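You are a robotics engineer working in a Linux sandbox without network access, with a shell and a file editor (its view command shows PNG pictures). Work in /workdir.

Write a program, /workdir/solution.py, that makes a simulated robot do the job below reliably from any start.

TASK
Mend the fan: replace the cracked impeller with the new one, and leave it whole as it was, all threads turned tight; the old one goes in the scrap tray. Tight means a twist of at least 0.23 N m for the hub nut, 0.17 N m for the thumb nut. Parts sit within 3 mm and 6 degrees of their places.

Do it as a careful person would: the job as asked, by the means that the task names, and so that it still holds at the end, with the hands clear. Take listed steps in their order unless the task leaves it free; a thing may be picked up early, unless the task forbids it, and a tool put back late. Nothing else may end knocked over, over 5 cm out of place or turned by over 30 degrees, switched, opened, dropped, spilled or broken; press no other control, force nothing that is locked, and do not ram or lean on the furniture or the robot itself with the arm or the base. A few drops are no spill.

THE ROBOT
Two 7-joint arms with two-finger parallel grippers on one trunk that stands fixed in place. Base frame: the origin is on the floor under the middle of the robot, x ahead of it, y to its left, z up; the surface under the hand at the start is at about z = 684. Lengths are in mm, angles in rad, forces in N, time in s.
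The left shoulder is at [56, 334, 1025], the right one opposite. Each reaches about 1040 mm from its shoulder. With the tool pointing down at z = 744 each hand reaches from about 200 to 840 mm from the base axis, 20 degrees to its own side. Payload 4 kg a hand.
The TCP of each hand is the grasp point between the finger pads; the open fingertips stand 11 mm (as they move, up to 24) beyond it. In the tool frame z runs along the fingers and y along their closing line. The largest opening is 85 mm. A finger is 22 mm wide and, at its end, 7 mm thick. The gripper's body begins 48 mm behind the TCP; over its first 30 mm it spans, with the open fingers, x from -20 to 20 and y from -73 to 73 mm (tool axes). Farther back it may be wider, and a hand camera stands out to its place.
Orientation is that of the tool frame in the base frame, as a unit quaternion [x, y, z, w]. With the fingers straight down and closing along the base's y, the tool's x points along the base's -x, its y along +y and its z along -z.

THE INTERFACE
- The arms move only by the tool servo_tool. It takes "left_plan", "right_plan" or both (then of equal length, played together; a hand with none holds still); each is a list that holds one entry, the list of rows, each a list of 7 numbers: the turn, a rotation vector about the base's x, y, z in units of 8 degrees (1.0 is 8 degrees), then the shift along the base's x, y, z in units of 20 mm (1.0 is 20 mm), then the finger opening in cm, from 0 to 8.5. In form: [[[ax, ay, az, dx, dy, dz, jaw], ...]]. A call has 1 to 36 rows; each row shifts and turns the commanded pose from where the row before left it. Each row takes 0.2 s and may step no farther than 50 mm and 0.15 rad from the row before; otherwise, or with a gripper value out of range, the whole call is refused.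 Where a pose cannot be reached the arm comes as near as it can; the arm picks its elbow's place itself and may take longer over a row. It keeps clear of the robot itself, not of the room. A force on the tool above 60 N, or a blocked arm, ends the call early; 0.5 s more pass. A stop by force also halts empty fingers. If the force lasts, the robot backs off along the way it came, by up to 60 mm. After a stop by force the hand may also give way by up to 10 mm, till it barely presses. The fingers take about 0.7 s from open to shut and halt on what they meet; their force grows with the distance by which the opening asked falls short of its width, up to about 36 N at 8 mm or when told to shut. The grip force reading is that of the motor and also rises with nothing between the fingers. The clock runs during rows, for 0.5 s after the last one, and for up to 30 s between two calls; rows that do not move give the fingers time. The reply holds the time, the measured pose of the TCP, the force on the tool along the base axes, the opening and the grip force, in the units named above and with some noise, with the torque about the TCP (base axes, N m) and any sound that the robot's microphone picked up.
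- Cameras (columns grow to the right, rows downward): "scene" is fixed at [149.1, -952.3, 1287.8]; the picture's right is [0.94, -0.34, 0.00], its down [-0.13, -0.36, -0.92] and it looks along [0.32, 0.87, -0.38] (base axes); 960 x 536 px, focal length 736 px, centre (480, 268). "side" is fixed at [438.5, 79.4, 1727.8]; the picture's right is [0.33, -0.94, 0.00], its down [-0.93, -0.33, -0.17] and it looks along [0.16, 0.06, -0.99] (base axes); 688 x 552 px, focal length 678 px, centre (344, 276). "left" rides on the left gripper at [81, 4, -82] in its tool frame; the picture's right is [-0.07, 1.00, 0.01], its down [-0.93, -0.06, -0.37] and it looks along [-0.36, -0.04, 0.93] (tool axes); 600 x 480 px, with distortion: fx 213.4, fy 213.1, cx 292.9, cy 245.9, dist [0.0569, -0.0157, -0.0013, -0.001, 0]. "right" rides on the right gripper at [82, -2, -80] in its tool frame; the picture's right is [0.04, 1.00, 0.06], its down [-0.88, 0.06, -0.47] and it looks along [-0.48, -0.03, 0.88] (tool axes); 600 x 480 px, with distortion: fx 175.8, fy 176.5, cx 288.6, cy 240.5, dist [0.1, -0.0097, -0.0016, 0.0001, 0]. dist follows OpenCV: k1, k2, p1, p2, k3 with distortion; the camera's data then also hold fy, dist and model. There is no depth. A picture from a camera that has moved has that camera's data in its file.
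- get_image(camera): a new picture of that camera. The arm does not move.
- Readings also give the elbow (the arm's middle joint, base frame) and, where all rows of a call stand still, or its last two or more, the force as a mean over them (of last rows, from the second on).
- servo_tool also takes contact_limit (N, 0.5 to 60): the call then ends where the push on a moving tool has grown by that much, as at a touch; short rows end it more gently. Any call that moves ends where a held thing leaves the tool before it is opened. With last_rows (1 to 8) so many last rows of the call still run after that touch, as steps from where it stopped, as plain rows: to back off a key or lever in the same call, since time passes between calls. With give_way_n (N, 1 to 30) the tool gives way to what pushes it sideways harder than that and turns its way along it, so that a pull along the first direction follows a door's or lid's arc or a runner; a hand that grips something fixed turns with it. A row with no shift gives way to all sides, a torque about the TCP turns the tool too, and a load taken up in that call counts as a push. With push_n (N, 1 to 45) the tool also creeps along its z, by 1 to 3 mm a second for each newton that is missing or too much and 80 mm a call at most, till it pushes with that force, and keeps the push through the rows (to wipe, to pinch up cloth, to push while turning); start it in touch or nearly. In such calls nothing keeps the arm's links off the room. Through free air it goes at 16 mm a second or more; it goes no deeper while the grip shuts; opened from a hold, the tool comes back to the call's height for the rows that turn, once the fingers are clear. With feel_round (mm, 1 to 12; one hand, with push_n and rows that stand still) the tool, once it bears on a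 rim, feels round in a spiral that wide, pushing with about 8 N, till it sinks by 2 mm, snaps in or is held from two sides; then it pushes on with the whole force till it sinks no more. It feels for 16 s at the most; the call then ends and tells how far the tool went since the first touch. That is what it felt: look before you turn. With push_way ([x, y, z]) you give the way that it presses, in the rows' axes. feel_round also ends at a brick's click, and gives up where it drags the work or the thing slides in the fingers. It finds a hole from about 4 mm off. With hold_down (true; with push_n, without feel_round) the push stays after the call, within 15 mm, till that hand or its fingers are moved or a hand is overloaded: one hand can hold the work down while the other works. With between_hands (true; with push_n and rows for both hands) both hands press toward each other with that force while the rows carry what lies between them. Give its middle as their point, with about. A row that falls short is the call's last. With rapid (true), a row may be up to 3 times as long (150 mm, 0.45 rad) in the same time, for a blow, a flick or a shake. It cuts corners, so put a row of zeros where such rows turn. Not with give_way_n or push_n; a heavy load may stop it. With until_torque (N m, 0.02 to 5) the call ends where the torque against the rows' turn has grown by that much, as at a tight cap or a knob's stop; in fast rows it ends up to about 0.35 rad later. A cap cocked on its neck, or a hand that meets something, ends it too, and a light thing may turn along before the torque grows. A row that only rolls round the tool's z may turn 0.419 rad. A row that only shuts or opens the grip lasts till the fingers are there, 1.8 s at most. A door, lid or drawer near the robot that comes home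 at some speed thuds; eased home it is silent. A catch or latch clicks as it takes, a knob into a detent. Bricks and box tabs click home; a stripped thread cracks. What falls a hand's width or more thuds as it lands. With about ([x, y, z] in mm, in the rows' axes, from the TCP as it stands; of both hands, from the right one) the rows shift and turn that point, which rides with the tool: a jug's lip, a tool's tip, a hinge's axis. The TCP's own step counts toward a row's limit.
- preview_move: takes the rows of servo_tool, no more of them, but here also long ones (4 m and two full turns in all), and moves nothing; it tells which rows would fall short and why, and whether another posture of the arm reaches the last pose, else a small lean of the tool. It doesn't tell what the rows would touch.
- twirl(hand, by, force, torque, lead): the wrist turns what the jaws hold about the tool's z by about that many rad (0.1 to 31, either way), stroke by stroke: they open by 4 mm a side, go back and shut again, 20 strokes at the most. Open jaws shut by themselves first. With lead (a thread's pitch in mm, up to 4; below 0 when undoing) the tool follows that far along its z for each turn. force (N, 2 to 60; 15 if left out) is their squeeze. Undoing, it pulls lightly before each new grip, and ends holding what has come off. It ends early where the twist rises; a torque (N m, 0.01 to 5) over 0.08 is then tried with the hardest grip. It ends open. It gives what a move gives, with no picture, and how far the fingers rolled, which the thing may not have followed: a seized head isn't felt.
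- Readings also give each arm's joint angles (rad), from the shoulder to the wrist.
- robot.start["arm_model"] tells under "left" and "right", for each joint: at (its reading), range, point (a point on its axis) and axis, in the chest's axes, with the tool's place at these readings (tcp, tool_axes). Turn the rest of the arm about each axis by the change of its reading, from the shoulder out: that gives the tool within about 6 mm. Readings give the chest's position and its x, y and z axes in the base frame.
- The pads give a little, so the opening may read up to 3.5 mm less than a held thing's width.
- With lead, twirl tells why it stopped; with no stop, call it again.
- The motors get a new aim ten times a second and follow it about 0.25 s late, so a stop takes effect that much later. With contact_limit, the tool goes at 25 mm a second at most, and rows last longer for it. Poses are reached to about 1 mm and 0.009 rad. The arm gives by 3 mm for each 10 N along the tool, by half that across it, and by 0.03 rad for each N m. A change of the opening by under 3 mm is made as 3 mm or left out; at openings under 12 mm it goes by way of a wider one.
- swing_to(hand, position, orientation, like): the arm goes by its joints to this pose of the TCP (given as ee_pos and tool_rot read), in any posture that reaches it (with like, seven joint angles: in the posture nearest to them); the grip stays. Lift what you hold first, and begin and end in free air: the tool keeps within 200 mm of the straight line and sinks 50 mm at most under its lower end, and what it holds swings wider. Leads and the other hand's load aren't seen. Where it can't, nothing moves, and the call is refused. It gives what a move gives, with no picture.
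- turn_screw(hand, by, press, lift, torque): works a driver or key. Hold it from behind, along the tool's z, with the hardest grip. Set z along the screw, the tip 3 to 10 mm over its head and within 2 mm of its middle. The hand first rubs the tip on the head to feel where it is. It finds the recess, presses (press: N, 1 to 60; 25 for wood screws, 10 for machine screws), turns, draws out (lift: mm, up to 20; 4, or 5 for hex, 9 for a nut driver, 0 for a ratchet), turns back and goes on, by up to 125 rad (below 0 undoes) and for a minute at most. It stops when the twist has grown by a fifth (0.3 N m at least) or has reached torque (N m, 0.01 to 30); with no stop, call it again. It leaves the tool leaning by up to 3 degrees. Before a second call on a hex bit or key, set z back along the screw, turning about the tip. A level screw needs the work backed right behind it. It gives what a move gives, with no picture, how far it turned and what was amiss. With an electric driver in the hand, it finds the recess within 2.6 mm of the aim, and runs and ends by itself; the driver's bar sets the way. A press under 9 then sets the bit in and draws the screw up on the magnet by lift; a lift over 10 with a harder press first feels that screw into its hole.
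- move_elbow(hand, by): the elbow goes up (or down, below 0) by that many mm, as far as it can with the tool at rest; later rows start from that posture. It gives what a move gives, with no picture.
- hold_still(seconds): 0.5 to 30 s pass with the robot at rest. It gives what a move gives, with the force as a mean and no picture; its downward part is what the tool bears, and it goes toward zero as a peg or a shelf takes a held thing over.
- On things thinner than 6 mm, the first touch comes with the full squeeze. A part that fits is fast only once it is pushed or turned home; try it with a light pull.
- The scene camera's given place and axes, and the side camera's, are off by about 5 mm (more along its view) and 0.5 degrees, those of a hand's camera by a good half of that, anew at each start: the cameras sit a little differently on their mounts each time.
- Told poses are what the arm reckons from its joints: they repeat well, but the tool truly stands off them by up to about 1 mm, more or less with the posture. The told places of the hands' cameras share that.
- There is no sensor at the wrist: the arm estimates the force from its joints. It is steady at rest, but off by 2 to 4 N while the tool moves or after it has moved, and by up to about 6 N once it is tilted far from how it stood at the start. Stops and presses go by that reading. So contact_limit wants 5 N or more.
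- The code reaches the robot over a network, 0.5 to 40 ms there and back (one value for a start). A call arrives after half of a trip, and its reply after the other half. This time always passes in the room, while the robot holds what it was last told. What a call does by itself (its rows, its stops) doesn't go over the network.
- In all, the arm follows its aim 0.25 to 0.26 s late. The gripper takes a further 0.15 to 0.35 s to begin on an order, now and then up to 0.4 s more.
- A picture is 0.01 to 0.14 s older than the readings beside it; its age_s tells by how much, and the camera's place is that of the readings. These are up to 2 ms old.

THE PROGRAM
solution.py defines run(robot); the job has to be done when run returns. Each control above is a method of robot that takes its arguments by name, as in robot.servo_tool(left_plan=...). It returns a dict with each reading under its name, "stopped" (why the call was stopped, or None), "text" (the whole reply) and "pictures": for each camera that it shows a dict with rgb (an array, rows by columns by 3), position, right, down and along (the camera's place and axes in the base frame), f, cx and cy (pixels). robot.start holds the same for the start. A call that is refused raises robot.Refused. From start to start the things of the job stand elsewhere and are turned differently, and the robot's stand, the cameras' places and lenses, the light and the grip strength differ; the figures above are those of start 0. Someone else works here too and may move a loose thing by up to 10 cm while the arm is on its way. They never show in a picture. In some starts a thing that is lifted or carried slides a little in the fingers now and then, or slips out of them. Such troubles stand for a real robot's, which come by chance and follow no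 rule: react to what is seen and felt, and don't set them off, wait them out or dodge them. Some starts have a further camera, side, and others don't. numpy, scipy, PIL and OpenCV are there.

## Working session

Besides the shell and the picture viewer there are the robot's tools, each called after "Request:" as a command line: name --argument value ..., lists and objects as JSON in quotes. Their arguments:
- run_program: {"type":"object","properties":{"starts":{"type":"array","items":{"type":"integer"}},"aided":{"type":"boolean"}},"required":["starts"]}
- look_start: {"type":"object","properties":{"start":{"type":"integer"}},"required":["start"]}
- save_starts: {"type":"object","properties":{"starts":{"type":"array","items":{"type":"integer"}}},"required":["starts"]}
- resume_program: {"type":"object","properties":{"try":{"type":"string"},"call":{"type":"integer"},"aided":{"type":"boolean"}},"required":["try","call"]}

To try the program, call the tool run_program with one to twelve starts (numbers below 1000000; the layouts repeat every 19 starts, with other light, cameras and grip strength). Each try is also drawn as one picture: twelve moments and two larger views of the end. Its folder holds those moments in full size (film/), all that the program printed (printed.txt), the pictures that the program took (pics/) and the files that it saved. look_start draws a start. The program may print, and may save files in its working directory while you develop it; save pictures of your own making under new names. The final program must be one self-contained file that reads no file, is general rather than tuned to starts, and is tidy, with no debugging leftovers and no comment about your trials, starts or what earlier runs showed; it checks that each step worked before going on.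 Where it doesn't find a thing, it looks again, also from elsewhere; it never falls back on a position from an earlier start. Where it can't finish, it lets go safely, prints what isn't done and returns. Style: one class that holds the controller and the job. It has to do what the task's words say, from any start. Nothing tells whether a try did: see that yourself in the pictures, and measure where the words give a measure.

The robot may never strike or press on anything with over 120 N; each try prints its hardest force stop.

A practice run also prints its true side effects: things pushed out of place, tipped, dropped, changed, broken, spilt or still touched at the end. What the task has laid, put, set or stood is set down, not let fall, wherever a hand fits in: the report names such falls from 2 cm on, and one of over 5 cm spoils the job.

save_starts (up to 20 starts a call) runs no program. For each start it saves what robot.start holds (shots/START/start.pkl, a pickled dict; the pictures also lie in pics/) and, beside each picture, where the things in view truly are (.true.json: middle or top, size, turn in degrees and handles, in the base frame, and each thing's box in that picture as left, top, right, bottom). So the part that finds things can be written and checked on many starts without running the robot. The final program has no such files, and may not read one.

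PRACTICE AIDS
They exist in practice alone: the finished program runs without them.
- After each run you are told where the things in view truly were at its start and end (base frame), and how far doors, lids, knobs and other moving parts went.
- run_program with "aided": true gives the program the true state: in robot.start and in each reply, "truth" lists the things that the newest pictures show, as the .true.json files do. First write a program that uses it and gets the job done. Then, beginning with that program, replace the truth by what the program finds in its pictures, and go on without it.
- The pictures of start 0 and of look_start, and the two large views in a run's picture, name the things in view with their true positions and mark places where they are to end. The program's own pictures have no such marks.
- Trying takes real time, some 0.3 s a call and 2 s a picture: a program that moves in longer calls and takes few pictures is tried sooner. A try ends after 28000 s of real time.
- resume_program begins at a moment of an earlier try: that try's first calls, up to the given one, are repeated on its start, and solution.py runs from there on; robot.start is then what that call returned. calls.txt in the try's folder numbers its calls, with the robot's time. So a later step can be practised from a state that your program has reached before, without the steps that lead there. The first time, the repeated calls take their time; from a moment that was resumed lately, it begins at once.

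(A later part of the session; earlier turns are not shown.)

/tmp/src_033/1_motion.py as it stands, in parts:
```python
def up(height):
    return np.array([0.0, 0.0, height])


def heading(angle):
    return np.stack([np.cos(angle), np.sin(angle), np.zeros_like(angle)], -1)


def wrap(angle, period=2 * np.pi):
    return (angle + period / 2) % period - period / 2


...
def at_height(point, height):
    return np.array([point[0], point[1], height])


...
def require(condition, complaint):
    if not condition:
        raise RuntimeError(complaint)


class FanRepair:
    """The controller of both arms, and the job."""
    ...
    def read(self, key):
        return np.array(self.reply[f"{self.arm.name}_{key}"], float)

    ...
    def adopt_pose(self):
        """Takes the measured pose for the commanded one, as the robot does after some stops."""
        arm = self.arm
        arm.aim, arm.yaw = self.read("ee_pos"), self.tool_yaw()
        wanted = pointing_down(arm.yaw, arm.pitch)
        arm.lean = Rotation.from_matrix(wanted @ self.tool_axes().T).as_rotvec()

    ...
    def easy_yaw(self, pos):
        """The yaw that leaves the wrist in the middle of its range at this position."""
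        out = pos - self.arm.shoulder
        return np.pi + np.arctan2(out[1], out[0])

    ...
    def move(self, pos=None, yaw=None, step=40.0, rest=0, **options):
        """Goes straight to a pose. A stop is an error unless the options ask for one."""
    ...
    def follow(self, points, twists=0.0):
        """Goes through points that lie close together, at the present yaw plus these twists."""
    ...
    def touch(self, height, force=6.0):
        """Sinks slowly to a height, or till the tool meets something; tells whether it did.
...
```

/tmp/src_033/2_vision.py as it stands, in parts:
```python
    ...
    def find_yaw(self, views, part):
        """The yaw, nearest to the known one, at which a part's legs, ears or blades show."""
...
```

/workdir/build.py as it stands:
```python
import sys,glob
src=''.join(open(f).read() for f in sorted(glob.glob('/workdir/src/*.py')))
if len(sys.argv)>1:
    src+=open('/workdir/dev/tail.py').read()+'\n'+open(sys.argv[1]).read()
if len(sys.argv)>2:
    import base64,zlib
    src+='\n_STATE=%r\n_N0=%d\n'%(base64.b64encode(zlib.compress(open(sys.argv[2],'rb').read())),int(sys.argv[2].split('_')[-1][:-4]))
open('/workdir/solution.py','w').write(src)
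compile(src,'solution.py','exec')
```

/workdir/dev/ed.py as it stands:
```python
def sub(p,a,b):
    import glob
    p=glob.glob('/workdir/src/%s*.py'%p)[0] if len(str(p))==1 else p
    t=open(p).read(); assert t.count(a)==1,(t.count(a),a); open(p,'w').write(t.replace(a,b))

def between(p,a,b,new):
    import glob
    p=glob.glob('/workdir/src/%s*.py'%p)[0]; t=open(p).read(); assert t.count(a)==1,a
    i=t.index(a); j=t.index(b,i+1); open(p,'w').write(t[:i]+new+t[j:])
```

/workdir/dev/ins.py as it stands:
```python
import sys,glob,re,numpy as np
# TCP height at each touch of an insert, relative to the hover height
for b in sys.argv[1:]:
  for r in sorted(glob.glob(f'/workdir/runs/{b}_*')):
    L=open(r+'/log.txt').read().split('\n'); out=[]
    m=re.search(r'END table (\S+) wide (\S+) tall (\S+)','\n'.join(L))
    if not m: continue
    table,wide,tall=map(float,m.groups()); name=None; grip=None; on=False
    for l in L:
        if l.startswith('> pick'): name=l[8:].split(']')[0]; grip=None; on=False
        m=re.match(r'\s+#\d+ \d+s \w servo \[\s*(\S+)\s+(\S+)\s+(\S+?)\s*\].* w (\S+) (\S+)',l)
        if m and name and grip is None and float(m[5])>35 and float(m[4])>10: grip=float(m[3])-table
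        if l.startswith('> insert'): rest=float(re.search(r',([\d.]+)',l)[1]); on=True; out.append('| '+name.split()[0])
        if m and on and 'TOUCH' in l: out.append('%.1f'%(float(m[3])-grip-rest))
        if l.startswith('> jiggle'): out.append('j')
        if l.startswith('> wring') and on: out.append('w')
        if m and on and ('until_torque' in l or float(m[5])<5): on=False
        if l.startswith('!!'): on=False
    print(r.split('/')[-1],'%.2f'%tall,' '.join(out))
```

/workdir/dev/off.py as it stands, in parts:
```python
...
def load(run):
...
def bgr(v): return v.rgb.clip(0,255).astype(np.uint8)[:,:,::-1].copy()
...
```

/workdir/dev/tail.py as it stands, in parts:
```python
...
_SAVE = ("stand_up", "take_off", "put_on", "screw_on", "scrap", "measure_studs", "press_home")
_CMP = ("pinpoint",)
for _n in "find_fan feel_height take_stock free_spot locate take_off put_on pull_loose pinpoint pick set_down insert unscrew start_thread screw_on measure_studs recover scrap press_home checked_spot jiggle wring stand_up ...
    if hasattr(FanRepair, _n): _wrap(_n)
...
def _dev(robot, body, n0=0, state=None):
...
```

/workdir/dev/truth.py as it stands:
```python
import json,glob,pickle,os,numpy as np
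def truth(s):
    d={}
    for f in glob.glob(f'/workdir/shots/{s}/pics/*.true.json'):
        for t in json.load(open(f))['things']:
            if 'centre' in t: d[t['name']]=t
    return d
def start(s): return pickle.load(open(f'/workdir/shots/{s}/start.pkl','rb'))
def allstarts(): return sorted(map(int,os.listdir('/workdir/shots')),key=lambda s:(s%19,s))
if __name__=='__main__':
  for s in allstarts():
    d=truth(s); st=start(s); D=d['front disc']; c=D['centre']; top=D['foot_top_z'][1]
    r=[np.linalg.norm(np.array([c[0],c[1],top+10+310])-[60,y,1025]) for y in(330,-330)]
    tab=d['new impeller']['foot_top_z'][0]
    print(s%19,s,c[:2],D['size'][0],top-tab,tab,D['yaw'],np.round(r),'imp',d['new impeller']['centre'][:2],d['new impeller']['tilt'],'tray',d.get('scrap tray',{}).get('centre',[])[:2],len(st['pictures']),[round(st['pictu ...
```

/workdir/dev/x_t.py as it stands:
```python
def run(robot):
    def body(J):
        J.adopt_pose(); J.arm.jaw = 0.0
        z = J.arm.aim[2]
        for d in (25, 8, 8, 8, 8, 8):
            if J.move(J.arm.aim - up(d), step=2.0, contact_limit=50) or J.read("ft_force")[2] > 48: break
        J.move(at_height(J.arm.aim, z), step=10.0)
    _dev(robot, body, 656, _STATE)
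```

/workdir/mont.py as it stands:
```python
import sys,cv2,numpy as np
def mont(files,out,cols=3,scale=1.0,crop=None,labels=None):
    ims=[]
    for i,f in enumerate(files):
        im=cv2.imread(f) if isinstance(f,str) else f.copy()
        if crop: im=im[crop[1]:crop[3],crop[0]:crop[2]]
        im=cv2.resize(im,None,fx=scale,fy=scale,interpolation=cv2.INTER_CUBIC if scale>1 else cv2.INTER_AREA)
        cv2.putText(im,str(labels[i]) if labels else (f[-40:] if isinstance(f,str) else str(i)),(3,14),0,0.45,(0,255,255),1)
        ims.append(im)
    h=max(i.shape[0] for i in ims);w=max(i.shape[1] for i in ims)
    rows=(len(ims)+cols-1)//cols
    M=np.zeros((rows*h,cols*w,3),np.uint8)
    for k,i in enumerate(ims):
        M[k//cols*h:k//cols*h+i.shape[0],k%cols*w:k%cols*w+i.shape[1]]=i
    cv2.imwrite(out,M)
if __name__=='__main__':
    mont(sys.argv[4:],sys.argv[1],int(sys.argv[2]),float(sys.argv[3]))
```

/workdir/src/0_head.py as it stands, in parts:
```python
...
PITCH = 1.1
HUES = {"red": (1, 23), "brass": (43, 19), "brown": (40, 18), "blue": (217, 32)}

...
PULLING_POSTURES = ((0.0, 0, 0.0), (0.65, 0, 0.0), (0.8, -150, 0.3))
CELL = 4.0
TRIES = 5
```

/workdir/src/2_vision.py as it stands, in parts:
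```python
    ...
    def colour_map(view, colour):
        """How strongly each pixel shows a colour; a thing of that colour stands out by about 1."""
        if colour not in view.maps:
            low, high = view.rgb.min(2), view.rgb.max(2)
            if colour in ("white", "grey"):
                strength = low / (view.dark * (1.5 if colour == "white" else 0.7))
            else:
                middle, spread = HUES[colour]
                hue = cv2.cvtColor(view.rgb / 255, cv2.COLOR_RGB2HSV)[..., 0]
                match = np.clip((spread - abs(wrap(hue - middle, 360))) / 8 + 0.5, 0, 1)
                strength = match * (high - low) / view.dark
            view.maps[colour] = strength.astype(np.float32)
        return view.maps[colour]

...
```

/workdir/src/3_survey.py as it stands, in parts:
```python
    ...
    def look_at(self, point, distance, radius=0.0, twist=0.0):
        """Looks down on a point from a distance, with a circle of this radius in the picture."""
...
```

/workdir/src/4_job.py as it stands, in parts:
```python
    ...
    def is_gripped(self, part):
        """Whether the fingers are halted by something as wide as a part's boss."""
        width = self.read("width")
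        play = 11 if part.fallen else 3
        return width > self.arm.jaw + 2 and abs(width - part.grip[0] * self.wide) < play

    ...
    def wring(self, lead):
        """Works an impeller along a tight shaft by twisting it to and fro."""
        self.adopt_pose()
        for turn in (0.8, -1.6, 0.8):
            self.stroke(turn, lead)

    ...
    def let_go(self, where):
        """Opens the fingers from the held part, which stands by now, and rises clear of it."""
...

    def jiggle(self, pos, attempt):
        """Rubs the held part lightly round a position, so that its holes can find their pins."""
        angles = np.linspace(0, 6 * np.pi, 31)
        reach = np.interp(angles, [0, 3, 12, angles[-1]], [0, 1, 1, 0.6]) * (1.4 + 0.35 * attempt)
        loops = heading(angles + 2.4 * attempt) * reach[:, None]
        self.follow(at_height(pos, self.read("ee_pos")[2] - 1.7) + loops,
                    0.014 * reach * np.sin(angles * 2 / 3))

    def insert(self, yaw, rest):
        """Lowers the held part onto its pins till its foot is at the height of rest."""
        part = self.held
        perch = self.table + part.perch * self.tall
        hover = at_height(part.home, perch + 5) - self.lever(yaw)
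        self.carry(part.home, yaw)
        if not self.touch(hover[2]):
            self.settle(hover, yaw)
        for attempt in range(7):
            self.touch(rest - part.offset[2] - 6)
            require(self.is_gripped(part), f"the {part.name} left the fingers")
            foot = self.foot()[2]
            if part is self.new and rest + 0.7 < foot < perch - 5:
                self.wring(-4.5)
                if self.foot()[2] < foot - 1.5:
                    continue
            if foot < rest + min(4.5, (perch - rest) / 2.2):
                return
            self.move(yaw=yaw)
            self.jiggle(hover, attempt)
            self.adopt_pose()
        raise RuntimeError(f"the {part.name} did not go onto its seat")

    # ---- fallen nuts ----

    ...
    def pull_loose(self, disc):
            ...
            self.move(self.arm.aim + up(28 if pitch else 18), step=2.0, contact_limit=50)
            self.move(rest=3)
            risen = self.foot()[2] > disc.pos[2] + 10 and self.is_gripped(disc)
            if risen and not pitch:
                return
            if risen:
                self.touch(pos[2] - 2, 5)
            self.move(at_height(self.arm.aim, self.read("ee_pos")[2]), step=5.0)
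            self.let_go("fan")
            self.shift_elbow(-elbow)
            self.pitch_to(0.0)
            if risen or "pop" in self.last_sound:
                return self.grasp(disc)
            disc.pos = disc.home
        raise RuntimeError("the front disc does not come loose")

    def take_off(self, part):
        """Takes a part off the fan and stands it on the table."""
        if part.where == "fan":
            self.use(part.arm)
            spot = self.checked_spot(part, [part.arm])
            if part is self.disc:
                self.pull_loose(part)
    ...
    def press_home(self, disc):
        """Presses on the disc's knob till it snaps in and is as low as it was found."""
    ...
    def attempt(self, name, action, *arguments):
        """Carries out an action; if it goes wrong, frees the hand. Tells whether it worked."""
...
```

```bash
cd /workdir && python3 dev/ins.py 021 022 026 | sed -e 's/| new.*| guard/| guard/' -e 's/| thumb.*| front/| front/' ; grep -n "put_on \[front" runs/033_start124/log.txt
```

```text
021_start26 1.08 | guard 0.0 | front -3.1
021_start29 0.90 | guard -0.0 | front
021_start38 0.95 | guard 0.3 | front -2.8
021_start42 1.21 
021_start47 1.20 | guard -0.0 | front
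021_start49 1.15 | guard -0.1 | front -2.8
021_start54 0.94 
021_start61 1.21 
021_start63 0.92 
021_start66 1.20 | guard 0.0 | front -3.1
021_start70 0.92 | guard 12.9 j 1.6 | front 3.9 j
021_start74 1.00 | guard 0.8 | front 5.0 j -2.5
022_start42 1.21 
022_start54 0.95 | new 18.4 j 18.4 j 18.2 j 16.9 j 16.7 j 14.9 | new 20.3 j 18.3 j 18.1 j 15.7 j 15.5 j 13.7 | new 20.4 j 18.6 j 18.4 j 18.1 j 17.9 j 17.6 | new 20.1 j 18.5 j 18.3 j 17.0 j 16.5 j 16.3
022_start61 1.21 
022_start63 0.93 | new 19.9 j 19.6 j 19.0 j 18.6 j 18.0 j 17.7 | new 19.5 j 19.3 j 18.9 j 18.6 j 18.2 j 17.8 | new 19.6 j 19.4 j 19.0 j 18.7 j 18.2 j 17.8 | new 19.5 j 19.3 j 19.0 j 18.6 j 18.1 j 17.6
022_start77 0.93 | guard 0.3 | front
022_start78 1.09 
022_start79 1.15 | guard 0.1 | front -2.7
022_start81 1.01 | guard -0.0 | front -2.9
022_start84 1.11 | guard 0.3 | front
022_start88 1.03 | guard 0.3 | front -2.6
022_start90 1.09 | guard 2.8 | front 5.0 j 5.2 j
022_start94 0.94 | guard 0.3 | front -3.2
026_start101 0.93 | guard 0.2 0.2 | front
026_start105 0.90 | guard 0.2 -0.0 | front
026_start108 0.93 | guard -0.0 -0.0 | front
026_start110 0.98 | guard -0.3 -0.3 | front 9.5 8.9 j 8.6 8.7 j 8.0 8.2 j 7.0 7.0 j 6.1 6.1 j 5.0 5.4 j 2.9 -3.9
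026_start113 0.95 | guard 0.3 0.2 | thumb -1.2 -1.3 | thumb -1.0 -1.1
026_start42 1.21 
026_start54 0.95 | guard -0.2 -0.2 | front
026_start61 1.21 | guard 0.1 0.2 | front -2.8
026_start63 0.93 | guard -0.0 -0.0 | front
026_start78 1.09 | guard 0.1 0.2 | front
026_start94 0.94 | guard 0.1 0.1 | front -2.8 -2.8
026_start97 1.09 | guard 0.3 0.4 | front
967:> put_on [front disc]  #589
1115:> put_on [front disc]  #665
```

```bash
cd /workdir && sed -n 995,1060p runs/033_start124/log.txt | cut -c1-170; grep -n "CMP front\|> insert\|END" runs/033_start124/log.txt | cut -c1-200; grep -n "CMP front\|> insert\|END" runs/026_start110/log.txt | cut -c1-200
```

```text
      #609 PIC
< pinpoint True
  CMP front disc [519.6 108.4 654. ] err [0.6 0.4 0. ] yaw -76.0 -76.0 tilt 0
      #610 1212s r servo [518.6 108.3 761.5] yaw -136.1 F [-0.5  0.3  1.3] Mz 0.09 w 37.7 0.0 j7 0.009 j5 -0.007  
      #611 1213s r servo [518.3 108.2 752.2] yaw -136.3 F [0.7 0.1 1.4] Mz 0.14 w 37.7 0.1 j7 0.005 j5 -0.009 {'contact_limit': 20} 
      #612 1214s r servo [518.4 108.3 752.7] yaw -136.3 F [0.7 0.2 1.5] Mz 0.14 w 37.7 0.3 j7 0.005 j5 -0.009  
      #613 1215s r servo [519.2 109.1 751.4] yaw -136.3 F [0.6 0.4 0.9] Mz 0.11 w 37.7 0.0 j7 0.005 j5 -0.009  
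      #614 1216s r servo [520.1 108.4 752.8] yaw -136.3 F [1.7 0.2 0. ] Mz 0.03 w 37.7 0.1 j7 0.007 j5 -0.009  
      #615 1218s r servo [519.8 108.2 734.5] yaw -136.3 F [-0.1 -0.1  1.2] Mz 0.13 w 37.7 0.0 j7 0.007 j5 -0.007 {'contact_limit': 6.0} 
      #616 1220s r servo [519.7 108.1 734.6] yaw -136.3 F [-0.6 -0.2  1.4] Mz 0.1 w 25.7 92.9 j7 0.007 j5 -0.007  
      #617 1221s r servo [519.9 108.4 746.1] yaw -136.3 F [ 1.4  0.4 -0.3] Mz -0.04 w 25.2 92.6 j7 0.007 j5 -0.007 {'contact_limit': 12} 
          HELD front disc [-1.   1.5 -3.5] tilt 2
> insert [3.626,700.881]  #617
      #618 1222s r servo [519.8 108.5 767. ] yaw -136.3 F [ 1.2  0.5 -0.8] Mz 0.05 w 25.2 92.7 j7 0.005 j5 -0.005  
          HELD front disc [-0.9  1.4 -3.4] tilt 2
      #619 1222s r servo [519.8 107.9 767.1] yaw -151.9 F [ 0.9  0.1 -0.7] Mz -0.05 w 25.2 92.9 j7 -0.141 j5 -0.216  
          HELD front disc [-0.9  1.  -3.5] tilt 2
      #620 1225s r servo [521.9 -94.5 836.1] yaw -152.2 F [-0.3 -0.8 -0.4] Mz 0.06 w 25.2 92.9 j7 0.152 j5 -0.164  
          HELD front disc [-1.   1.4 -3.5] tilt 3
      #621 1226s r servo [522.  -94.3 835.6] yaw -152.2 F [-0.3 -0.9 -0.4] Mz 0.1 w 25.2 92.8 j7 0.15 j5 -0.164  
          HELD front disc [-1.1  1.2 -3. ] tilt 3
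      #622 1231s r servo [521.9 -94.8 790.9] yaw -152.2 F [ 0.9  0.7 -1.3] Mz 0.16 w 25.2 92.5 j7 0.178 j5 -0.195 {'contact_limit': 6.0} 
          HELD front disc [-1.   1.7 -3.3] tilt 3
      #623 1231s r servo [522.1 -94.7 791.4] yaw -152.2 F [ 1.   0.6 -1.2] Mz 0.16 w 25.2 92.1 j7 0.178 j5 -0.195  
          HELD front disc [-0.2  1.6 -3.8] tilt 3
      #624 1232s r servo [521.  -93.9 791.2] yaw -152.2 F [ 0.9  1.2 -1.2] Mz 0.1 w 25.2 92.6 j7 0.176 j5 -0.195  
          HELD front disc [-0.1  1.8 -3.6] tilt 3
      #625 1233s r servo [520.8 -93.8 791.3] yaw -152.1 F [ 0.1  0.6 -0.3] Mz 0.09 w 25.2 92.8 j7 0.168 j5 -0.19  
          HELD front disc [ 0.1  0.7 -2.7] tilt 2
      #626 1234s r servo [521.9 -94.5 791.3] yaw -152.2 F [ 1.3  0.1 -0.1] Mz 0.07 w 25.2 92.7 j7 0.171 j5 -0.192  
          HELD front disc [-1.   1.4 -2.7] tilt 2
      #627 1235s r servo [521.4 -94.4 791.4] yaw -152.2 F [ 2.5  0.3 -0.1] Mz -0.02 w 25.2 92.6 j7 0.176 j5 -0.194  
          HELD front disc [-0.5  1.3 -2.8] tilt 3
      #628 1236s r servo [521.2 -93.8 788.7] yaw -152.2 F [ 1.3 -0.6  0.6] Mz -0.11 w 25.2 91.9 j7 0.169 j5 -0.192 {'contact_limit': 6.0} TOUCH
          HELD front disc [-0.3  0.7 -3.1] tilt 2
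      #629 1238s r servo [521.  -93.5 788.5] yaw -152.2 F [ 1.1 -0.8  0.3] Mz -0.04 w 25.2 92.6 j7 0.166 j5 -0.188 {'contact_limit': 6.0} TOUCH
          HELD front disc [-0.1  1.4 -2.9] tilt 2
      #630 1238s r servo [521.  -93.7 788.6] yaw -152.2 F [ 1.2 -0.7 -0.2] Mz -0.03 w 25.2 92.8 j7 0.168 j5 -0.19  
          HELD front disc [-0.1  1.6 -3. ] tilt 2
> jiggle [[521.2 -94.2 792.3],0]  #630
      #631 1245s r servo [520.6 -94.1 788.6] yaw -152.0 F [-1.2 -0.2  5.6] Mz 0.03 w 25.2 93.2 j7 0.169 j5 -0.187  
          HELD front disc [-0.7  1.  -3. ] tilt 2
      #632 1246s r servo [520.8 -94.1 788.3] yaw -152.3 F [ 0.7 -1.   0.8] Mz -0.02 w 25.2 92.5 j7 0.159 j5 -0.183 {'contact_limit': 6.0} TOUCH
          HELD front disc [-0.9  1.  -2.7] tilt 2
      #633 1248s r servo [522.1 -95.1 787.1] yaw -152.3 F [ 2.1 -0.1 -0.1] Mz 0.02 w 25.2 92.8 j7 0.166 j5 -0.187 {'contact_limit': 6.0} TOUCH
          HELD front disc [-0.2  1.  -2.5] tilt 2
      #634 1249s r servo [522.5 -94.4 787. ] yaw -152.3 F [ 1.2 -0.9  1.1] Mz 0.01 w 25.2 92.9 j7 0.157 j5 -0.182 {'contact_limit': 6.0} TOUCH
          HELD front disc [-0.6  1.3 -2.4] tilt 2
      #635 1250s r servo [522.  -94.8 787.3] yaw -152.3 F [ 2.  -1.2 -0.3] Mz 0.02 w 25.2 92.9 j7 0.162 j5 -0.185  
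          HELD front disc [-0.1  0.7 -2.7] tilt 2
> jiggle [[521.2 -94.2 792.3],1]  #635
      #636 1256s r servo [522.3 -94.7 787. ] yaw -152.3 F [ 3.6 -2.1  3.4] Mz 0.05 w 25.2 92.8 j7 0.159 j5 -0.18  
          HELD front disc [-0.4  0.6 -2.4] tilt 2
      #637 1258s r servo [522.3 -94.1 786.9] yaw -152.3 F [ 1.8 -1.9  2.2] Mz 0.08 w 25.2 92.6 j7 0.152 j5 -0.175 {'contact_limit': 6.0} TOUCH
          HELD front disc [-0.4  1.  -1.3] tilt 2
      #638 1259s r servo [522.6 -94.3 787.6] yaw -152.3 F [ 2.2 -1.4  0.4] Mz -0.05 w 25.2 92.9 j7 0.155 j5 -0.178 {'contact_limit': 6.0} TOUCH
          HELD front disc [-0.7  1.2 -2. ] tilt 2
      #639 1260s r servo [522.4 -94.8 787.7] yaw -152.3 F [ 2.5 -2.3  2.1] Mz -0.07 w 25.2 93.3 j7 0.159 j5 -0.182  
          HELD front disc [-0.5  1.7 -2.1] tilt 2
> jiggle [[521.2 -94.2 792.3],2]  #639
      #640 1267s r servo [522.1 -94.7 787.9] yaw -152.3 F [ 2.5 -1.4  5.5] Mz 0.0 w 25.2 92.7 j7 0.157 j5 -0.178  
          HELD front disc [-0.2  1.6 -2.3] tilt 2
      #641 1268s r servo [522.1 -94.8 787.5] yaw -152.3 F [ 2.  -0.2  0.2] Mz -0.03 w 25.2 92.7 j7 0.157 j5 -0.175 {'contact_limit': 6.0} TOUCH
          HELD front disc [-0.2  0.7 -1.9] tilt 2
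      #642 1269s r servo [521.4 -94.3 787.9] yaw -152.3 F [ 2.6 -1.1 -0.2] Mz -0.11 w 25.2 92.8 j7 0.154 j5 -0.173 {'contact_limit': 6.0} TOUCH
          HELD front disc [-0.5  1.2 -2.3] tilt 2
592:> insert [3.841,691.030]  #340
644:> insert [3.614,717.943]  #365
740:> insert [3.609,709.842]  #431
792:> insert [3.502,718.843]  #458
897:> insert [3.714,718.843]  #532
997:  CMP front disc [519.6 108.4 654. ] err [0.6 0.4 0. ] yaw -76.0 -76.0 tilt 0
1007:> insert [3.626,700.881]  #617
1146:  CMP front disc [ 518.5 -292.6  654. ] err [0.5 0.4 0. ] yaw -119.2 -119.0 tilt 0
1155:> insert [3.704,700.881]  #693
1208:END table 654.0370621035954 wide 0.9546206175107106 tall 0.9000799360511593 fan [521.4 -94.2 654. ] trim [[-1.01, 6.11, 0.0, 0.0, 0.0, 0.0], [0.32, 0.43, -0.3, -0.33, -0.14, 0.02]]
536:> insert [2.847,694.280]  #300
592:> insert [2.747,723.702]  #326
688:> insert [2.743,714.846]  #387
743:> insert [2.650,724.686]  #415
827:> insert [2.855,724.686]  #472
917:  CMP front disc [424.3 -47.4 653.8] err [ 0.3  0.6 -0.2] yaw -107.4 -107.0 tilt 0
925:> insert [2.705,704.676]  #540
1033:END table 653.8370621035954 wide 1.0070866888381294 tall 0.9840127897681856 fan [589.5 109.7 653.8] trim [[3.3, 2.17, -3.35, -0.31, -0.06, 0.11], [-1.04, 0.21, 0.0, 0.0, 0.0, 0.0]]
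```

```bash
cd /workdir && python3 - <<'E'
exec(open('dev/ed.py').read())
between(4,'    def jiggle(','    def insert(','''    def jiggle(self, pos, attempt):
        """Rubs the held part lightly round a position, so that its holes can find their pins."""
        reach, twist = JIGGLES[attempt % len(JIGGLES)]
        angles = np.linspace(0, 6 * np.pi, 31)
        swell = np.interp(angles, [0, 3, 12, angles[-1]], [0, 1, 1, 0.6])
        loops = heading(angles + 2.4 * attempt) * reach * swell[:, None]
        self.follow(at_height(pos, self.read("ee_pos")[2] - 1.7) + loops,
                    twist * swell * np.sin(angles * 2 / 3))

''')
sub(0,'''CELL = 4.0
''','''JIGGLES = ((1.4, 0.02), (0.7, 0.04), (1.8, 0.025), (2.3, 0.03), (1.2, 0.05), (2.8, 0.04))
CELL = 4.0
''')
open('dev/x_t.py','w').write('''def run(robot):
    _dev(robot, lambda J: J.attempt("guard", J.put_on, J.guard), _N0, _STATE)
''')
E
python3 build.py dev/x_t.py runs/033_start123/state_398.pkl
```

```text
(no output)
```

Request:
resume_program --try "033_start123" --call 398 --aided true

```text
start 123: the program ran to its end; ended at 909 s after 48 calls; force stops 0; side effects: the hand isn't clear of fan guard; picture: runs/035_start123/film.png
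truly, at the start (base frame, mm): new impeller middle [565.0, -403.0, 799.0], turned 141.0 degrees; finger guard middle [671.0, -136.0, 881.0], turned -95.0 degrees; hub nut middle [671.0, -136.0, 871.0], turned -95.0 degrees; thumb nut middle [678.0, -65.0, 871.0], turned -95.0 degrees; thumb nut middle [665.0, -207.0, 871.0], turned -95.0 degrees; front disc middle [671.0, -136.0, 888.0], turned -95.0 degrees; cracked impeller middle [672.0, -136.0, 848.0], turned -95.0 degrees; scrap tray top [671.0, 78.0, 789.0], turned -117.0 degrees; scrap tray middle [671.0, 78.0, 801.0], turned -117.0 degrees
truly, at the end (base frame, mm): new impeller middle [671.0, -137.0, 848.0], turned 161.0 degrees; finger guard middle [670.0, -135.0, 881.0], turned -107.0 degrees; hub nut middle [671.0, -136.0, 871.0], turned -142.0 degrees; thumb nut middle [505.0, -228.0, 793.0], turned 49.0 degrees; thumb nut middle [665.0, -325.0, 793.0], turned 117.0 degrees; front disc middle [468.0, 22.0, 831.0], turned -72.0 degrees; cracked impeller middle [675.0, 81.0, 803.0], turned 3.0 degrees; scrap tray top [671.0, 78.0, 789.0], turned -117.0 degrees; scrap tray middle [671.0, 78.0, 801.0], turned -117.0 degrees; leaflet middle [977.0, -260.0, 926.0], turned -86.0 degrees
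```

```bash
cd /workdir && sed -n '30,200p' runs/035_start123/log.txt | cut -c1-170
```

```text
      #412 837s r servo [ 370.5 -222.1  839.5] yaw -161.1 F [-0.6  1.4 -0.5] Mz 0.01 w 25.6 66.2 j7 -0.281 j5 0.271  
      #413 838s r servo [ 370.6 -222.8  851.2] yaw -161.2 F [-0.3 -0.8 -1.7] Mz -0.09 w 25.6 65.4 j7 -0.262 j5 0.25 {'contact_limit': 12} 
          HELD guard [0.4 0.8 0.4] tilt 0 yaw -94.0
> insert [3.459,858.327]  #413
      #414 839s r servo [ 370.7 -222.8  851.1] yaw -161.7 F [-0.5 -0.3 -2.1] Mz -0.04 w 25.6 65.4 j7 -0.269 j5 0.248  
          HELD guard [0.3 0.8 0.5] tilt 0 yaw -95.0
      #415 843s r servo [ 670.9 -135.5  948.2] yaw -161.6 F [ 0.5 -0.2 -0.3] Mz 0.19 w 25.6 65.8 j7 -0.098 j5 0.248  
          HELD guard [0.1 0.5 1.4] tilt 0 yaw -99.0
      #416 844s r servo [ 670.7 -135.7  948.3] yaw -161.6 F [ 0.4 -0.5 -0.2] Mz 0.18 w 25.6 65.4 j7 -0.098 j5 0.248  
          HELD guard [0.3 0.7 1.3] tilt 0 yaw -99.0
      #417 845s r servo [ 671.  -135.1  937.9] yaw -161.6 F [ 0.7  0.3 -0.3] Mz 0.09 w 25.6 66.3 j7 -0.101 j5 0.248 {'contact_limit': 6.0} 
          HELD guard [-0.   0.1  0.7] tilt 0 yaw -99.0
      #418 846s r servo [ 671.  -135.1  938.1] yaw -161.6 F [ 0.6  0.2 -0.2] Mz 0.09 w 25.6 65.6 j7 -0.101 j5 0.248  
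          HELD guard [-0.   0.1  0.5] tilt 0 yaw -99.0
      #419 847s r servo [ 670.4 -136.8  937.8] yaw -162.1 F [ 1.  -0.5 -0.1] Mz 0.11 w 25.6 65.5 j7 -0.106 j5 0.248  
          HELD guard [0.6 0.8 0.8] tilt 0 yaw -100.0
      #420 848s r servo [ 671.6 -136.9  937.9] yaw -162.1 F [ 0.8 -0.6 -0.5] Mz 0.15 w 25.6 66.0 j7 -0.105 j5 0.248  
          HELD guard [0.4 0.9 0.7] tilt 0 yaw -100.0
      #421 849s r servo [ 671.2 -136.8  937.7] yaw -161.6 F [ 1.   0.2 -2.2] Mz 0.16 w 25.6 65.7 j7 -0.101 j5 0.251  
          HELD guard [0.8 0.8 0.9] tilt 1 yaw -99.0
      #422 850s r servo [ 671.3 -136.7  938.1] yaw -161.6 F [ 1.4 -0.2 -1.6] Mz 0.09 w 25.6 65.7 j7 -0.098 j5 0.248  
          HELD guard [0.7 0.7 0.5] tilt 0 yaw -99.0
      #423 852s r servo [ 671.3 -136.1  931.9] yaw -161.6 F [ 0.8 -1.  -1.4] Mz 0.1 w 25.6 65.9 j7 -0.103 j5 0.25 {'contact_limit': 6.0} TOUCH
          HELD guard [0.7 0.1 0.7] tilt 0 yaw -99.0
      #424 853s r servo [ 671.5 -136.1  931.9] yaw -161.6 F [ 1.3 -0.1 -1.5] Mz 0.24 w 25.6 66.3 j7 -0.099 j5 0.246 {'contact_limit': 6.0} TOUCH
          HELD guard [0.5 0.1 1.7] tilt 0 yaw -99.0
      #425 854s r servo [ 671.5 -136.1  931.9] yaw -161.7 F [ 1.  -0.3 -2. ] Mz 0.22 w 25.6 65.9 j7 -0.099 j5 0.246  
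          HELD guard [0.5 0.1 1.7] tilt 0 yaw -99.0
> jiggle [[ 671.  -136.4  938.1],0]  #425
      #426 861s r servo [ 671.4 -135.9  931.9] yaw -161.8 F [-0.6  0.7  2.9] Mz 0.14 w 25.6 65.9 j7 -0.101 j5 0.244  
          HELD guard [ 0.6 -0.1  0.7] tilt 0 yaw -99.0
      #427 862s r servo [ 671.3 -135.9  931.9] yaw -161.6 F [-0.4  1.3 -0.1] Mz 0.26 w 25.6 66.1 j7 -0.098 j5 0.243 {'contact_limit': 6.0} TOUCH
          HELD guard [-0.3 -0.1  0.7] tilt 0 yaw -99.0
      #428 864s r servo [ 671.7 -135.6  931.9] yaw -161.6 F [ 0.3  0.5 -1.6] Mz 0.23 w 25.6 65.4 j7 -0.098 j5 0.241 {'contact_limit': 6.0} TOUCH
          HELD guard [0.3 0.6 0.7] tilt 0 yaw -99.0
      #429 864s r servo [ 671.6 -135.5  931.7] yaw -161.6 F [-0.3  0.5 -1.7] Mz 0.24 w 25.6 65.4 j7 -0.098 j5 0.241  
          HELD guard [0.4 0.5 0.9] tilt 0 yaw -99.0
> jiggle [[ 671.  -136.4  938.1],1]  #429
      #430 871s r servo [ 671.6 -136.7  931.9] yaw -162.2 F [-0.9  0.2  3.2] Mz 0.02 w 25.6 65.6 j7 -0.105 j5 0.237  
          HELD guard [0.4 0.7 0.7] tilt 0 yaw -100.0
      #431 873s r servo [ 671.3 -136.9  931.9] yaw -162.2 F [-1.4  0.3  1.3] Mz 0.04 w 25.6 66.1 j7 -0.105 j5 0.236 {'contact_limit': 6.0} TOUCH
          HELD guard [0.7 0.9 1.7] tilt 0 yaw -100.0
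      #432 874s r servo [ 671.4 -137.   931.9] yaw -161.7 F [-1.1  0.6 -0.5] Mz -0.02 w 25.6 65.7 j7 -0.093 j5 0.234 {'contact_limit': 6.0} TOUCH
          HELD guard [-0.4 -0.   0.7] tilt 1 yaw -99.0
      #433 875s r servo [ 670.4 -136.5  932.3] yaw -161.2 F [-0.7  0.9 -1. ] Mz 0.0 w 25.6 66.0 j7 -0.086 j5 0.236  
          HELD guard [0.6 0.5 0.3] tilt 0 yaw -99.0
> jiggle [[ 671.  -136.4  938.1],2]  #433
      #434 882s r servo [ 668.8 -136.9  931.2] yaw -161.7 F [-3.7  1.3  1.9] Mz 0.07 w 25.2 65.8 j7 -0.093 j5 0.23  
          HELD guard [ 0.2 -0.1  1.4] tilt 0 yaw -104.0
      #435 883s r servo [ 670.5 -137.1  931.1] yaw -161.4 F [-0.1  1.7 -0.1] Mz -0.06 w 25.2 65.7 j7 -0.091 j5 0.236 {'contact_limit': 6.0} TOUCH
          HELD guard [0.5 0.1 1.5] tilt 1 yaw -103.0
      #436 885s r servo [ 670.9 -136.7  931.1] yaw -161.4 F [-1.   1.1 -0.7] Mz 0.06 w 25.2 65.4 j7 -0.093 j5 0.236 {'contact_limit': 6.0} TOUCH
          HELD guard [ 1.1 -0.3  1.5] tilt 1 yaw -103.0
      #437 885s r servo [ 670.8 -136.6  931.1] yaw -161.4 F [-1.1  1.2 -1.1] Mz 0.05 w 25.2 65.6 j7 -0.093 j5 0.236  
          HELD guard [0.2 0.6 1.5] tilt 1 yaw -103.0
> jiggle [[ 671.  -136.4  938.1],3]  #437
      #438 892s r servo [ 673.2 -136.2  931.1] yaw -161.4 F [ 0.5 -0.1  2.8] Mz 0.11 w 25.2 66.2 j7 -0.093 j5 0.234  
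          HELD guard [0.8 0.2 1.5] tilt 1 yaw -103.0
      #439 894s r servo [ 673.8 -136.   930.7] yaw -161.7 F [ 0.1 -0.8  2.3] Mz 0.11 w 25.2 65.5 j7 -0.091 j5 0.23 {'contact_limit': 6.0} TOUCH
          HELD guard [ 0.2 -0.   1.9] tilt 0 yaw -104.0
      #440 895s r servo [ 673.6 -135.7  930.5] yaw -161.9 F [1.  0.2 1.6] Mz 0.08 w 25.2 65.7 j7 -0.096 j5 0.23 {'contact_limit': 6.0} TOUCH
          HELD guard [ 0.4 -0.3  1.1] tilt 1 yaw -104.0
      #441 896s r servo [ 673.1 -135.7  931. ] yaw -161.7 F [ 0.6 -1.   1.3] Mz 0.19 w 25.2 65.8 j7 -0.089 j5 0.225  
          HELD guard [-0.1  0.7  2.6] tilt 0 yaw -104.0
> jiggle [[ 671.  -136.4  938.1],4]  #441
      #442 902s r servo [ 670.3 -136.1  929.5] yaw -162.2 F [ 0.8 -2.2 -1.7] Mz -0.05 w 25.2 65.8 j7 -0.098 j5 0.22  
          HELD guard [0.7 0.1 2.1] tilt 0 yaw -107.0
      #443 905s r servo [ 670.9 -135.8  912.7] yaw -161.9 F [ 2.1  0.4 -0.2] Mz 0.03 w 25.2 65.3 j7 -0.098 j5 0.222 {'contact_limit': 6.0} TOUCH
          HELD guard [0.1 0.8 1.9] tilt 0 yaw -106.0
      #444 907s r servo [ 670.9 -135.9  912.7] yaw -161.9 F [1.5 1.2 0.6] Mz 0.1 w 25.2 66.7 j7 -0.098 j5 0.222 {'contact_limit': 6.0} TOUCH
          HELD guard [ 0.1 -0.1  1.9] tilt 0 yaw -106.0
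      #445 908s r servo [ 670.  -135.6  912.6] yaw -161.9 F [-0.8  0.1 -0.8] Mz 0.07 w 36.8 0.1 j7 -0.099 j5 0.222  
      #446 910s r servo [ 670.  -135.4  932.7] yaw -161.8 F [ 0.1 -1.3 -1.1] Mz 0.09 w 36.8 0.2 j7 -0.093 j5 0.216  
END table 783.9370621035954 wide 1.0844800464461903 tall 1.199840127897682 fan [ 671.  -136.4  783.9] trim [[-3.08, 1.19, 0.0, 0.0, 0.0, 0.0], [0.72, -0.14, -5.01, -0.39,
```

```bash
cd /workdir && cat > dev/x_t.py <<'E'
def run(robot):
    def body(J):
        J.guard.where = "fan"; J.guard.pos = J.guard.home; J.guard.yaw = J.fan_yaw
        J.adopt_pose(); J.arm.jaw = 37.
        J.look_at(J.guard.home, 200, 80)
        J.look_at(J.guard.home, 200, 0, wrap(J.fan_yaw + np.pi/2 - J.easy_yaw(J.guard.home), np.pi))
        for n in J.thumb_nuts:
            J.look_at(n.home + up(14), 140, 11)
    _dev(robot, body, 446, _STATE)
E
python3 build.py dev/x_t.py runs/033_start123/state_398.pkl; cat dev/off.py
```

```text
"""offline access to recorded views"""
import sys,glob,pickle,time,os; sys.path.insert(0,'/workdir/dev'); sys.path.insert(0,'/workdir')
from truth import truth,start
from mont import mont
exec(''.join(open(f).read() for f in sorted(glob.glob('/workdir/src/*.py'))))
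np.set_printoptions(suppress=True,precision=2,linewidth=200)
def load(run):
    J=FanRepair(Record(start=start(0))); f=open(f'/workdir/runs/{run}/views.pkl','rb'); D={}
    while True:
        try: o=pickle.load(f)
        except Exception: break
        if isinstance(o,dict):
            fs=[x for x in sorted(glob.glob(f'/workdir/runs/{run}/pics/*.png')) if '/000_' not in x]
            for (n,d),x in zip(o.items(),fs): d['rgb']=cv2.imread(x)[:,:,::-1]; D[n]=d
        else:
            o[1]['rgb']=cv2.imdecode(np.frombuffer(o[1]['png'],np.uint8),1); D[o[0]]=o[1]
    V={}
    for n,d in D.items():
        h=d['hand']; J.arm=[a for a in J.arms if a.name==h][0]
        J.reply={h+'_width':d['jaw'],h+'_ee_pos':d['tcp'],h+'_tool_rot':Rotation.from_matrix(d['tool']).as_quat()}
        V[n]=J.new_view(dict(d['lens'],rgb=d['rgb'])); V[n].d=d; V[n].n=n; J.arm.trim=d['trim']
    J.table,J.wide,J.tall=d['table'],d['wide'],d['tall']
    return J,V
def bgr(v): return v.rgb.clip(0,255).astype(np.uint8)[:,:,::-1].copy()
def dots(im,px,col=(0,0,255),k=1):
    for p in px.reshape(-1,2): cv2.circle(im,tuple(np.round(((p+.5)*k-.5)*16).astype(int).tolist()),16,col,-1,cv2.LINE_AA,4)
    return im
def ortho(J,v,c,half,cell):
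    u=J.pixels(v,grid(c,half,cell)).astype(np.float32)
    return cv2.remap(bgr(v),u[...,0],u[...,1],cv2.INTER_CUBIC)
```

Request:
resume_program --try "035_start123" --call 446 --aided true

```text
start 123: the program ran to its end; ended at 918 s after 13 calls; force stops 0; side effects: none; picture: runs/036_start123/film.png
truly, at the start (base frame, mm): new impeller middle [565.0, -403.0, 799.0], turned 141.0 degrees; finger guard middle [671.0, -136.0, 881.0], turned -95.0 degrees; hub nut middle [671.0, -136.0, 871.0], turned -95.0 degrees; thumb nut middle [678.0, -65.0, 871.0], turned -95.0 degrees; thumb nut middle [665.0, -207.0, 871.0], turned -95.0 degrees; front disc middle [671.0, -136.0, 888.0], turned -95.0 degrees; cracked impeller middle [672.0, -136.0, 848.0], turned -95.0 degrees; scrap tray top [671.0, 78.0, 789.0], turned -117.0 degrees; scrap tray middle [671.0, 78.0, 801.0], turned -117.0 degrees
truly, at the end (base frame, mm): new impeller middle [671.0, -137.0, 848.0], turned 161.0 degrees; finger guard middle [671.0, -135.0, 881.0], turned -95.0 degrees; hub nut middle [671.0, -136.0, 871.0], turned -142.0 degrees; thumb nut middle [505.0, -228.0, 793.0], turned 49.0 degrees; thumb nut middle [665.0, -325.0, 793.0], turned 117.0 degrees; front disc middle [468.0, 22.0, 831.0], turned -72.0 degrees; cracked impeller middle [675.0, 81.0, 803.0], turned 3.0 degrees; scrap tray top [671.0, 78.0, 789.0], turned -117.0 degrees; scrap tray middle [671.0, 78.0, 801.0], turned -117.0 degrees; leaflet middle [977.0, -260.0, 926.0], turned -86.0 degrees
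```

```bash
cd /workdir && cat dev/mont.py; python3 - <<'E'
exec(open('dev/off.py').read())
J,V=load('036_start123')
ims=[bgr(v) for v in V.values()]
cv2.imwrite('/tmp/a.png',np.vstack([np.hstack(ims[:2]),np.hstack(ims[2:4])]))
E
```

```text
cat: dev/mont.py: No such file or directory
```

View /tmp/a.png

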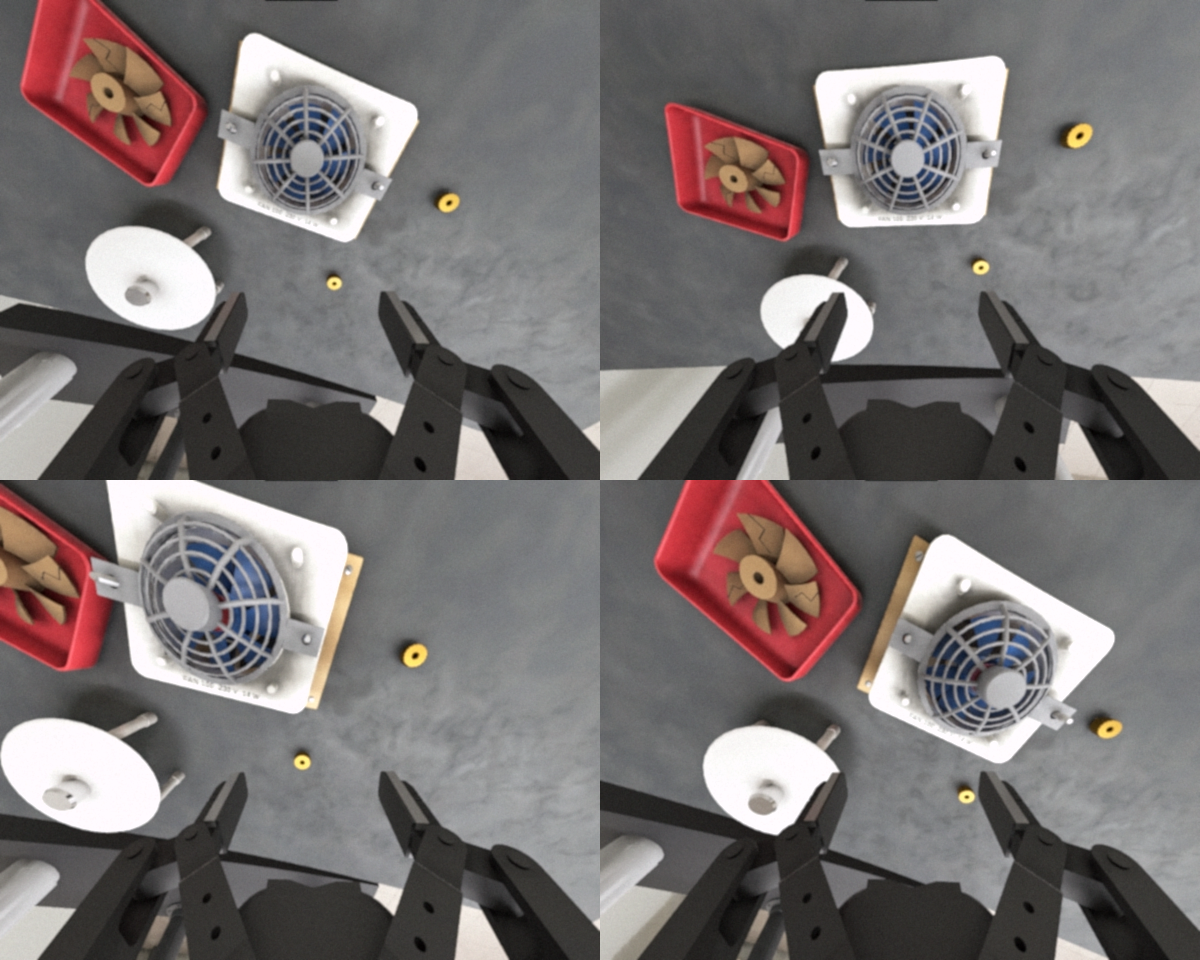

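```bash
cd /workdir && python3 - <<'E'
exec(open('dev/ed.py').read())
sub(2,'''            if colour in ("white", "grey"):
                strength = low / (view.dark * (1.5 if colour == "white" else 0.7))
''','''            if colour in GREYS:
                strength = low / (view.dark * GREYS[colour])
''')
sub(0,'''HUES = {''','''GREYS = {"white": 1.5, "grey": 0.7, "grey on white": -0.8}
HUES = {''')
sub(4,'''        self.let_go("fan")
        if part is self.disc:
            self.press_home(part)
''','''        self.let_go("fan")
        if part is self.guard:
            self.check_ears(part)
        if part is self.disc:
            self.press_home(part)

    def check_ears(self, guard):
        """Looks that the guard's ears are on the studs; it sinks just as far with them beside."""
        count, angle, half_width, marks = guard.marks
        ears = Record(pos=guard.home, yaw=self.fan_yaw, colour="grey on white",
                      marks=(count, angle, half_width, marks[:2]))
        guard.yaw = self.find_yaw([self.look_at(guard.home, 200, 80)], ears)
        require(abs(guard.yaw - self.fan_yaw) < 0.09, "the ears of the guard missed the studs")
''')
sub(4,'''        for attempt in range(7):
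            self.touch(rest''','''        for attempt in range(7 if part.thread or part is self.new else 4):
            if attempt and not sinking:
                self.move(yaw=yaw)
                self.jiggle(hover, attempt - 1)
                self.adopt_pose()
            self.touch(rest''') if 0 else None
sub('dev/tail.py','trim_camera look_round"','trim_camera look_round check_ears"')
sub('dev/tail.py','_CMP = ("pinpoint",)','_CMP = ("pinpoint", "check_ears")')
between(4,'        for attempt in range(7):\n            self.touch(rest','    # ---- fallen nuts','''        for attempt in range(len(JIGGLES) if part.thread or part is self.new else 3):
            if self.lower(rest):
                return
            self.move(yaw=yaw)
            self.jiggle(hover, attempt)
            self.adopt_pose()
        require(self.lower(rest), f"the {part.name} did not go onto its seat")

    def lower(self, rest):
        """Lowers the held part by touch; tells whether its foot got down to the height of rest."""
        part = self.held
        perch = self.table + part.perch * self.tall
        for _ in range(7):
            self.touch(rest - part.offset[2] - 6)
            require(self.is_gripped(part), f"the {part.name} left the fingers")
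            foot = self.foot()[2]
            if part is self.new and rest + 0.7 < foot < perch - 5:
                self.wring(-4.5)
            if self.foot()[2] > foot - 1.5:
                break
        return foot < rest + min(4.5, (perch - rest) / 2.2)

''')
sub(4,'JIGGLES[attempt % len(JIGGLES)]','JIGGLES[attempt]')
open('dev/x_t.py','w').write('''def run(robot):
    def body(J):
        errs = [0.035, 0.23, -0.10, 0.0]
        ins = FanRepair.insert
        FanRepair.insert = lambda s, yaw, rest: ins(s, yaw + errs.pop(0), rest)
        while errs:
            print(errs[0], J.attempt("guard", J.put_on, J.guard))
    _dev(robot, body, _N0, _STATE)
''')
E
python3 build.py dev/x_t.py runs/033_start123/state_398.pkl
```

```text
(no output)
```

Request:
resume_program --try "033_start123" --call 398 --aided true

```text
start 123: the program ran to its end; ended at 1091 s after 197 calls; force stops 0; side effects: none; picture: runs/037_start123/film.png
truly, at the start (base frame, mm): new impeller middle [565.0, -403.0, 799.0], turned 141.0 degrees; finger guard middle [671.0, -136.0, 881.0], turned -95.0 degrees; hub nut middle [671.0, -136.0, 871.0], turned -95.0 degrees; thumb nut middle [678.0, -65.0, 871.0], turned -95.0 degrees; thumb nut middle [665.0, -207.0, 871.0], turned -95.0 degrees; front disc middle [671.0, -136.0, 888.0], turned -95.0 degrees; cracked impeller middle [672.0, -136.0, 848.0], turned -95.0 degrees; scrap tray top [671.0, 78.0, 789.0], turned -117.0 degrees; scrap tray middle [671.0, 78.0, 801.0], turned -117.0 degrees
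truly, at the end (base frame, mm): new impeller middle [671.0, -137.0, 848.0], turned 161.0 degrees; finger guard middle [672.0, -136.0, 881.0], turned -95.0 degrees; hub nut middle [671.0, -136.0, 871.0], turned -142.0 degrees; thumb nut middle [505.0, -228.0, 793.0], turned 49.0 degrees; thumb nut middle [665.0, -325.0, 793.0], turned 117.0 degrees; front disc middle [468.0, 22.0, 831.0], turned -72.0 degrees; cracked impeller middle [675.0, 81.0, 803.0], turned 3.0 degrees; scrap tray top [671.0, 78.0, 789.0], turned -117.0 degrees
Trouble when trying to guard: the ears of the guard missed the studs
0.035 False
Trouble when trying to guard: the ears of the guard missed the studs
0.23 False
Trouble when trying to guard: the guard did not go onto its seat
-0.1 False
Trouble when trying to guard: the ears of the guard missed the studs
0.0 False
```

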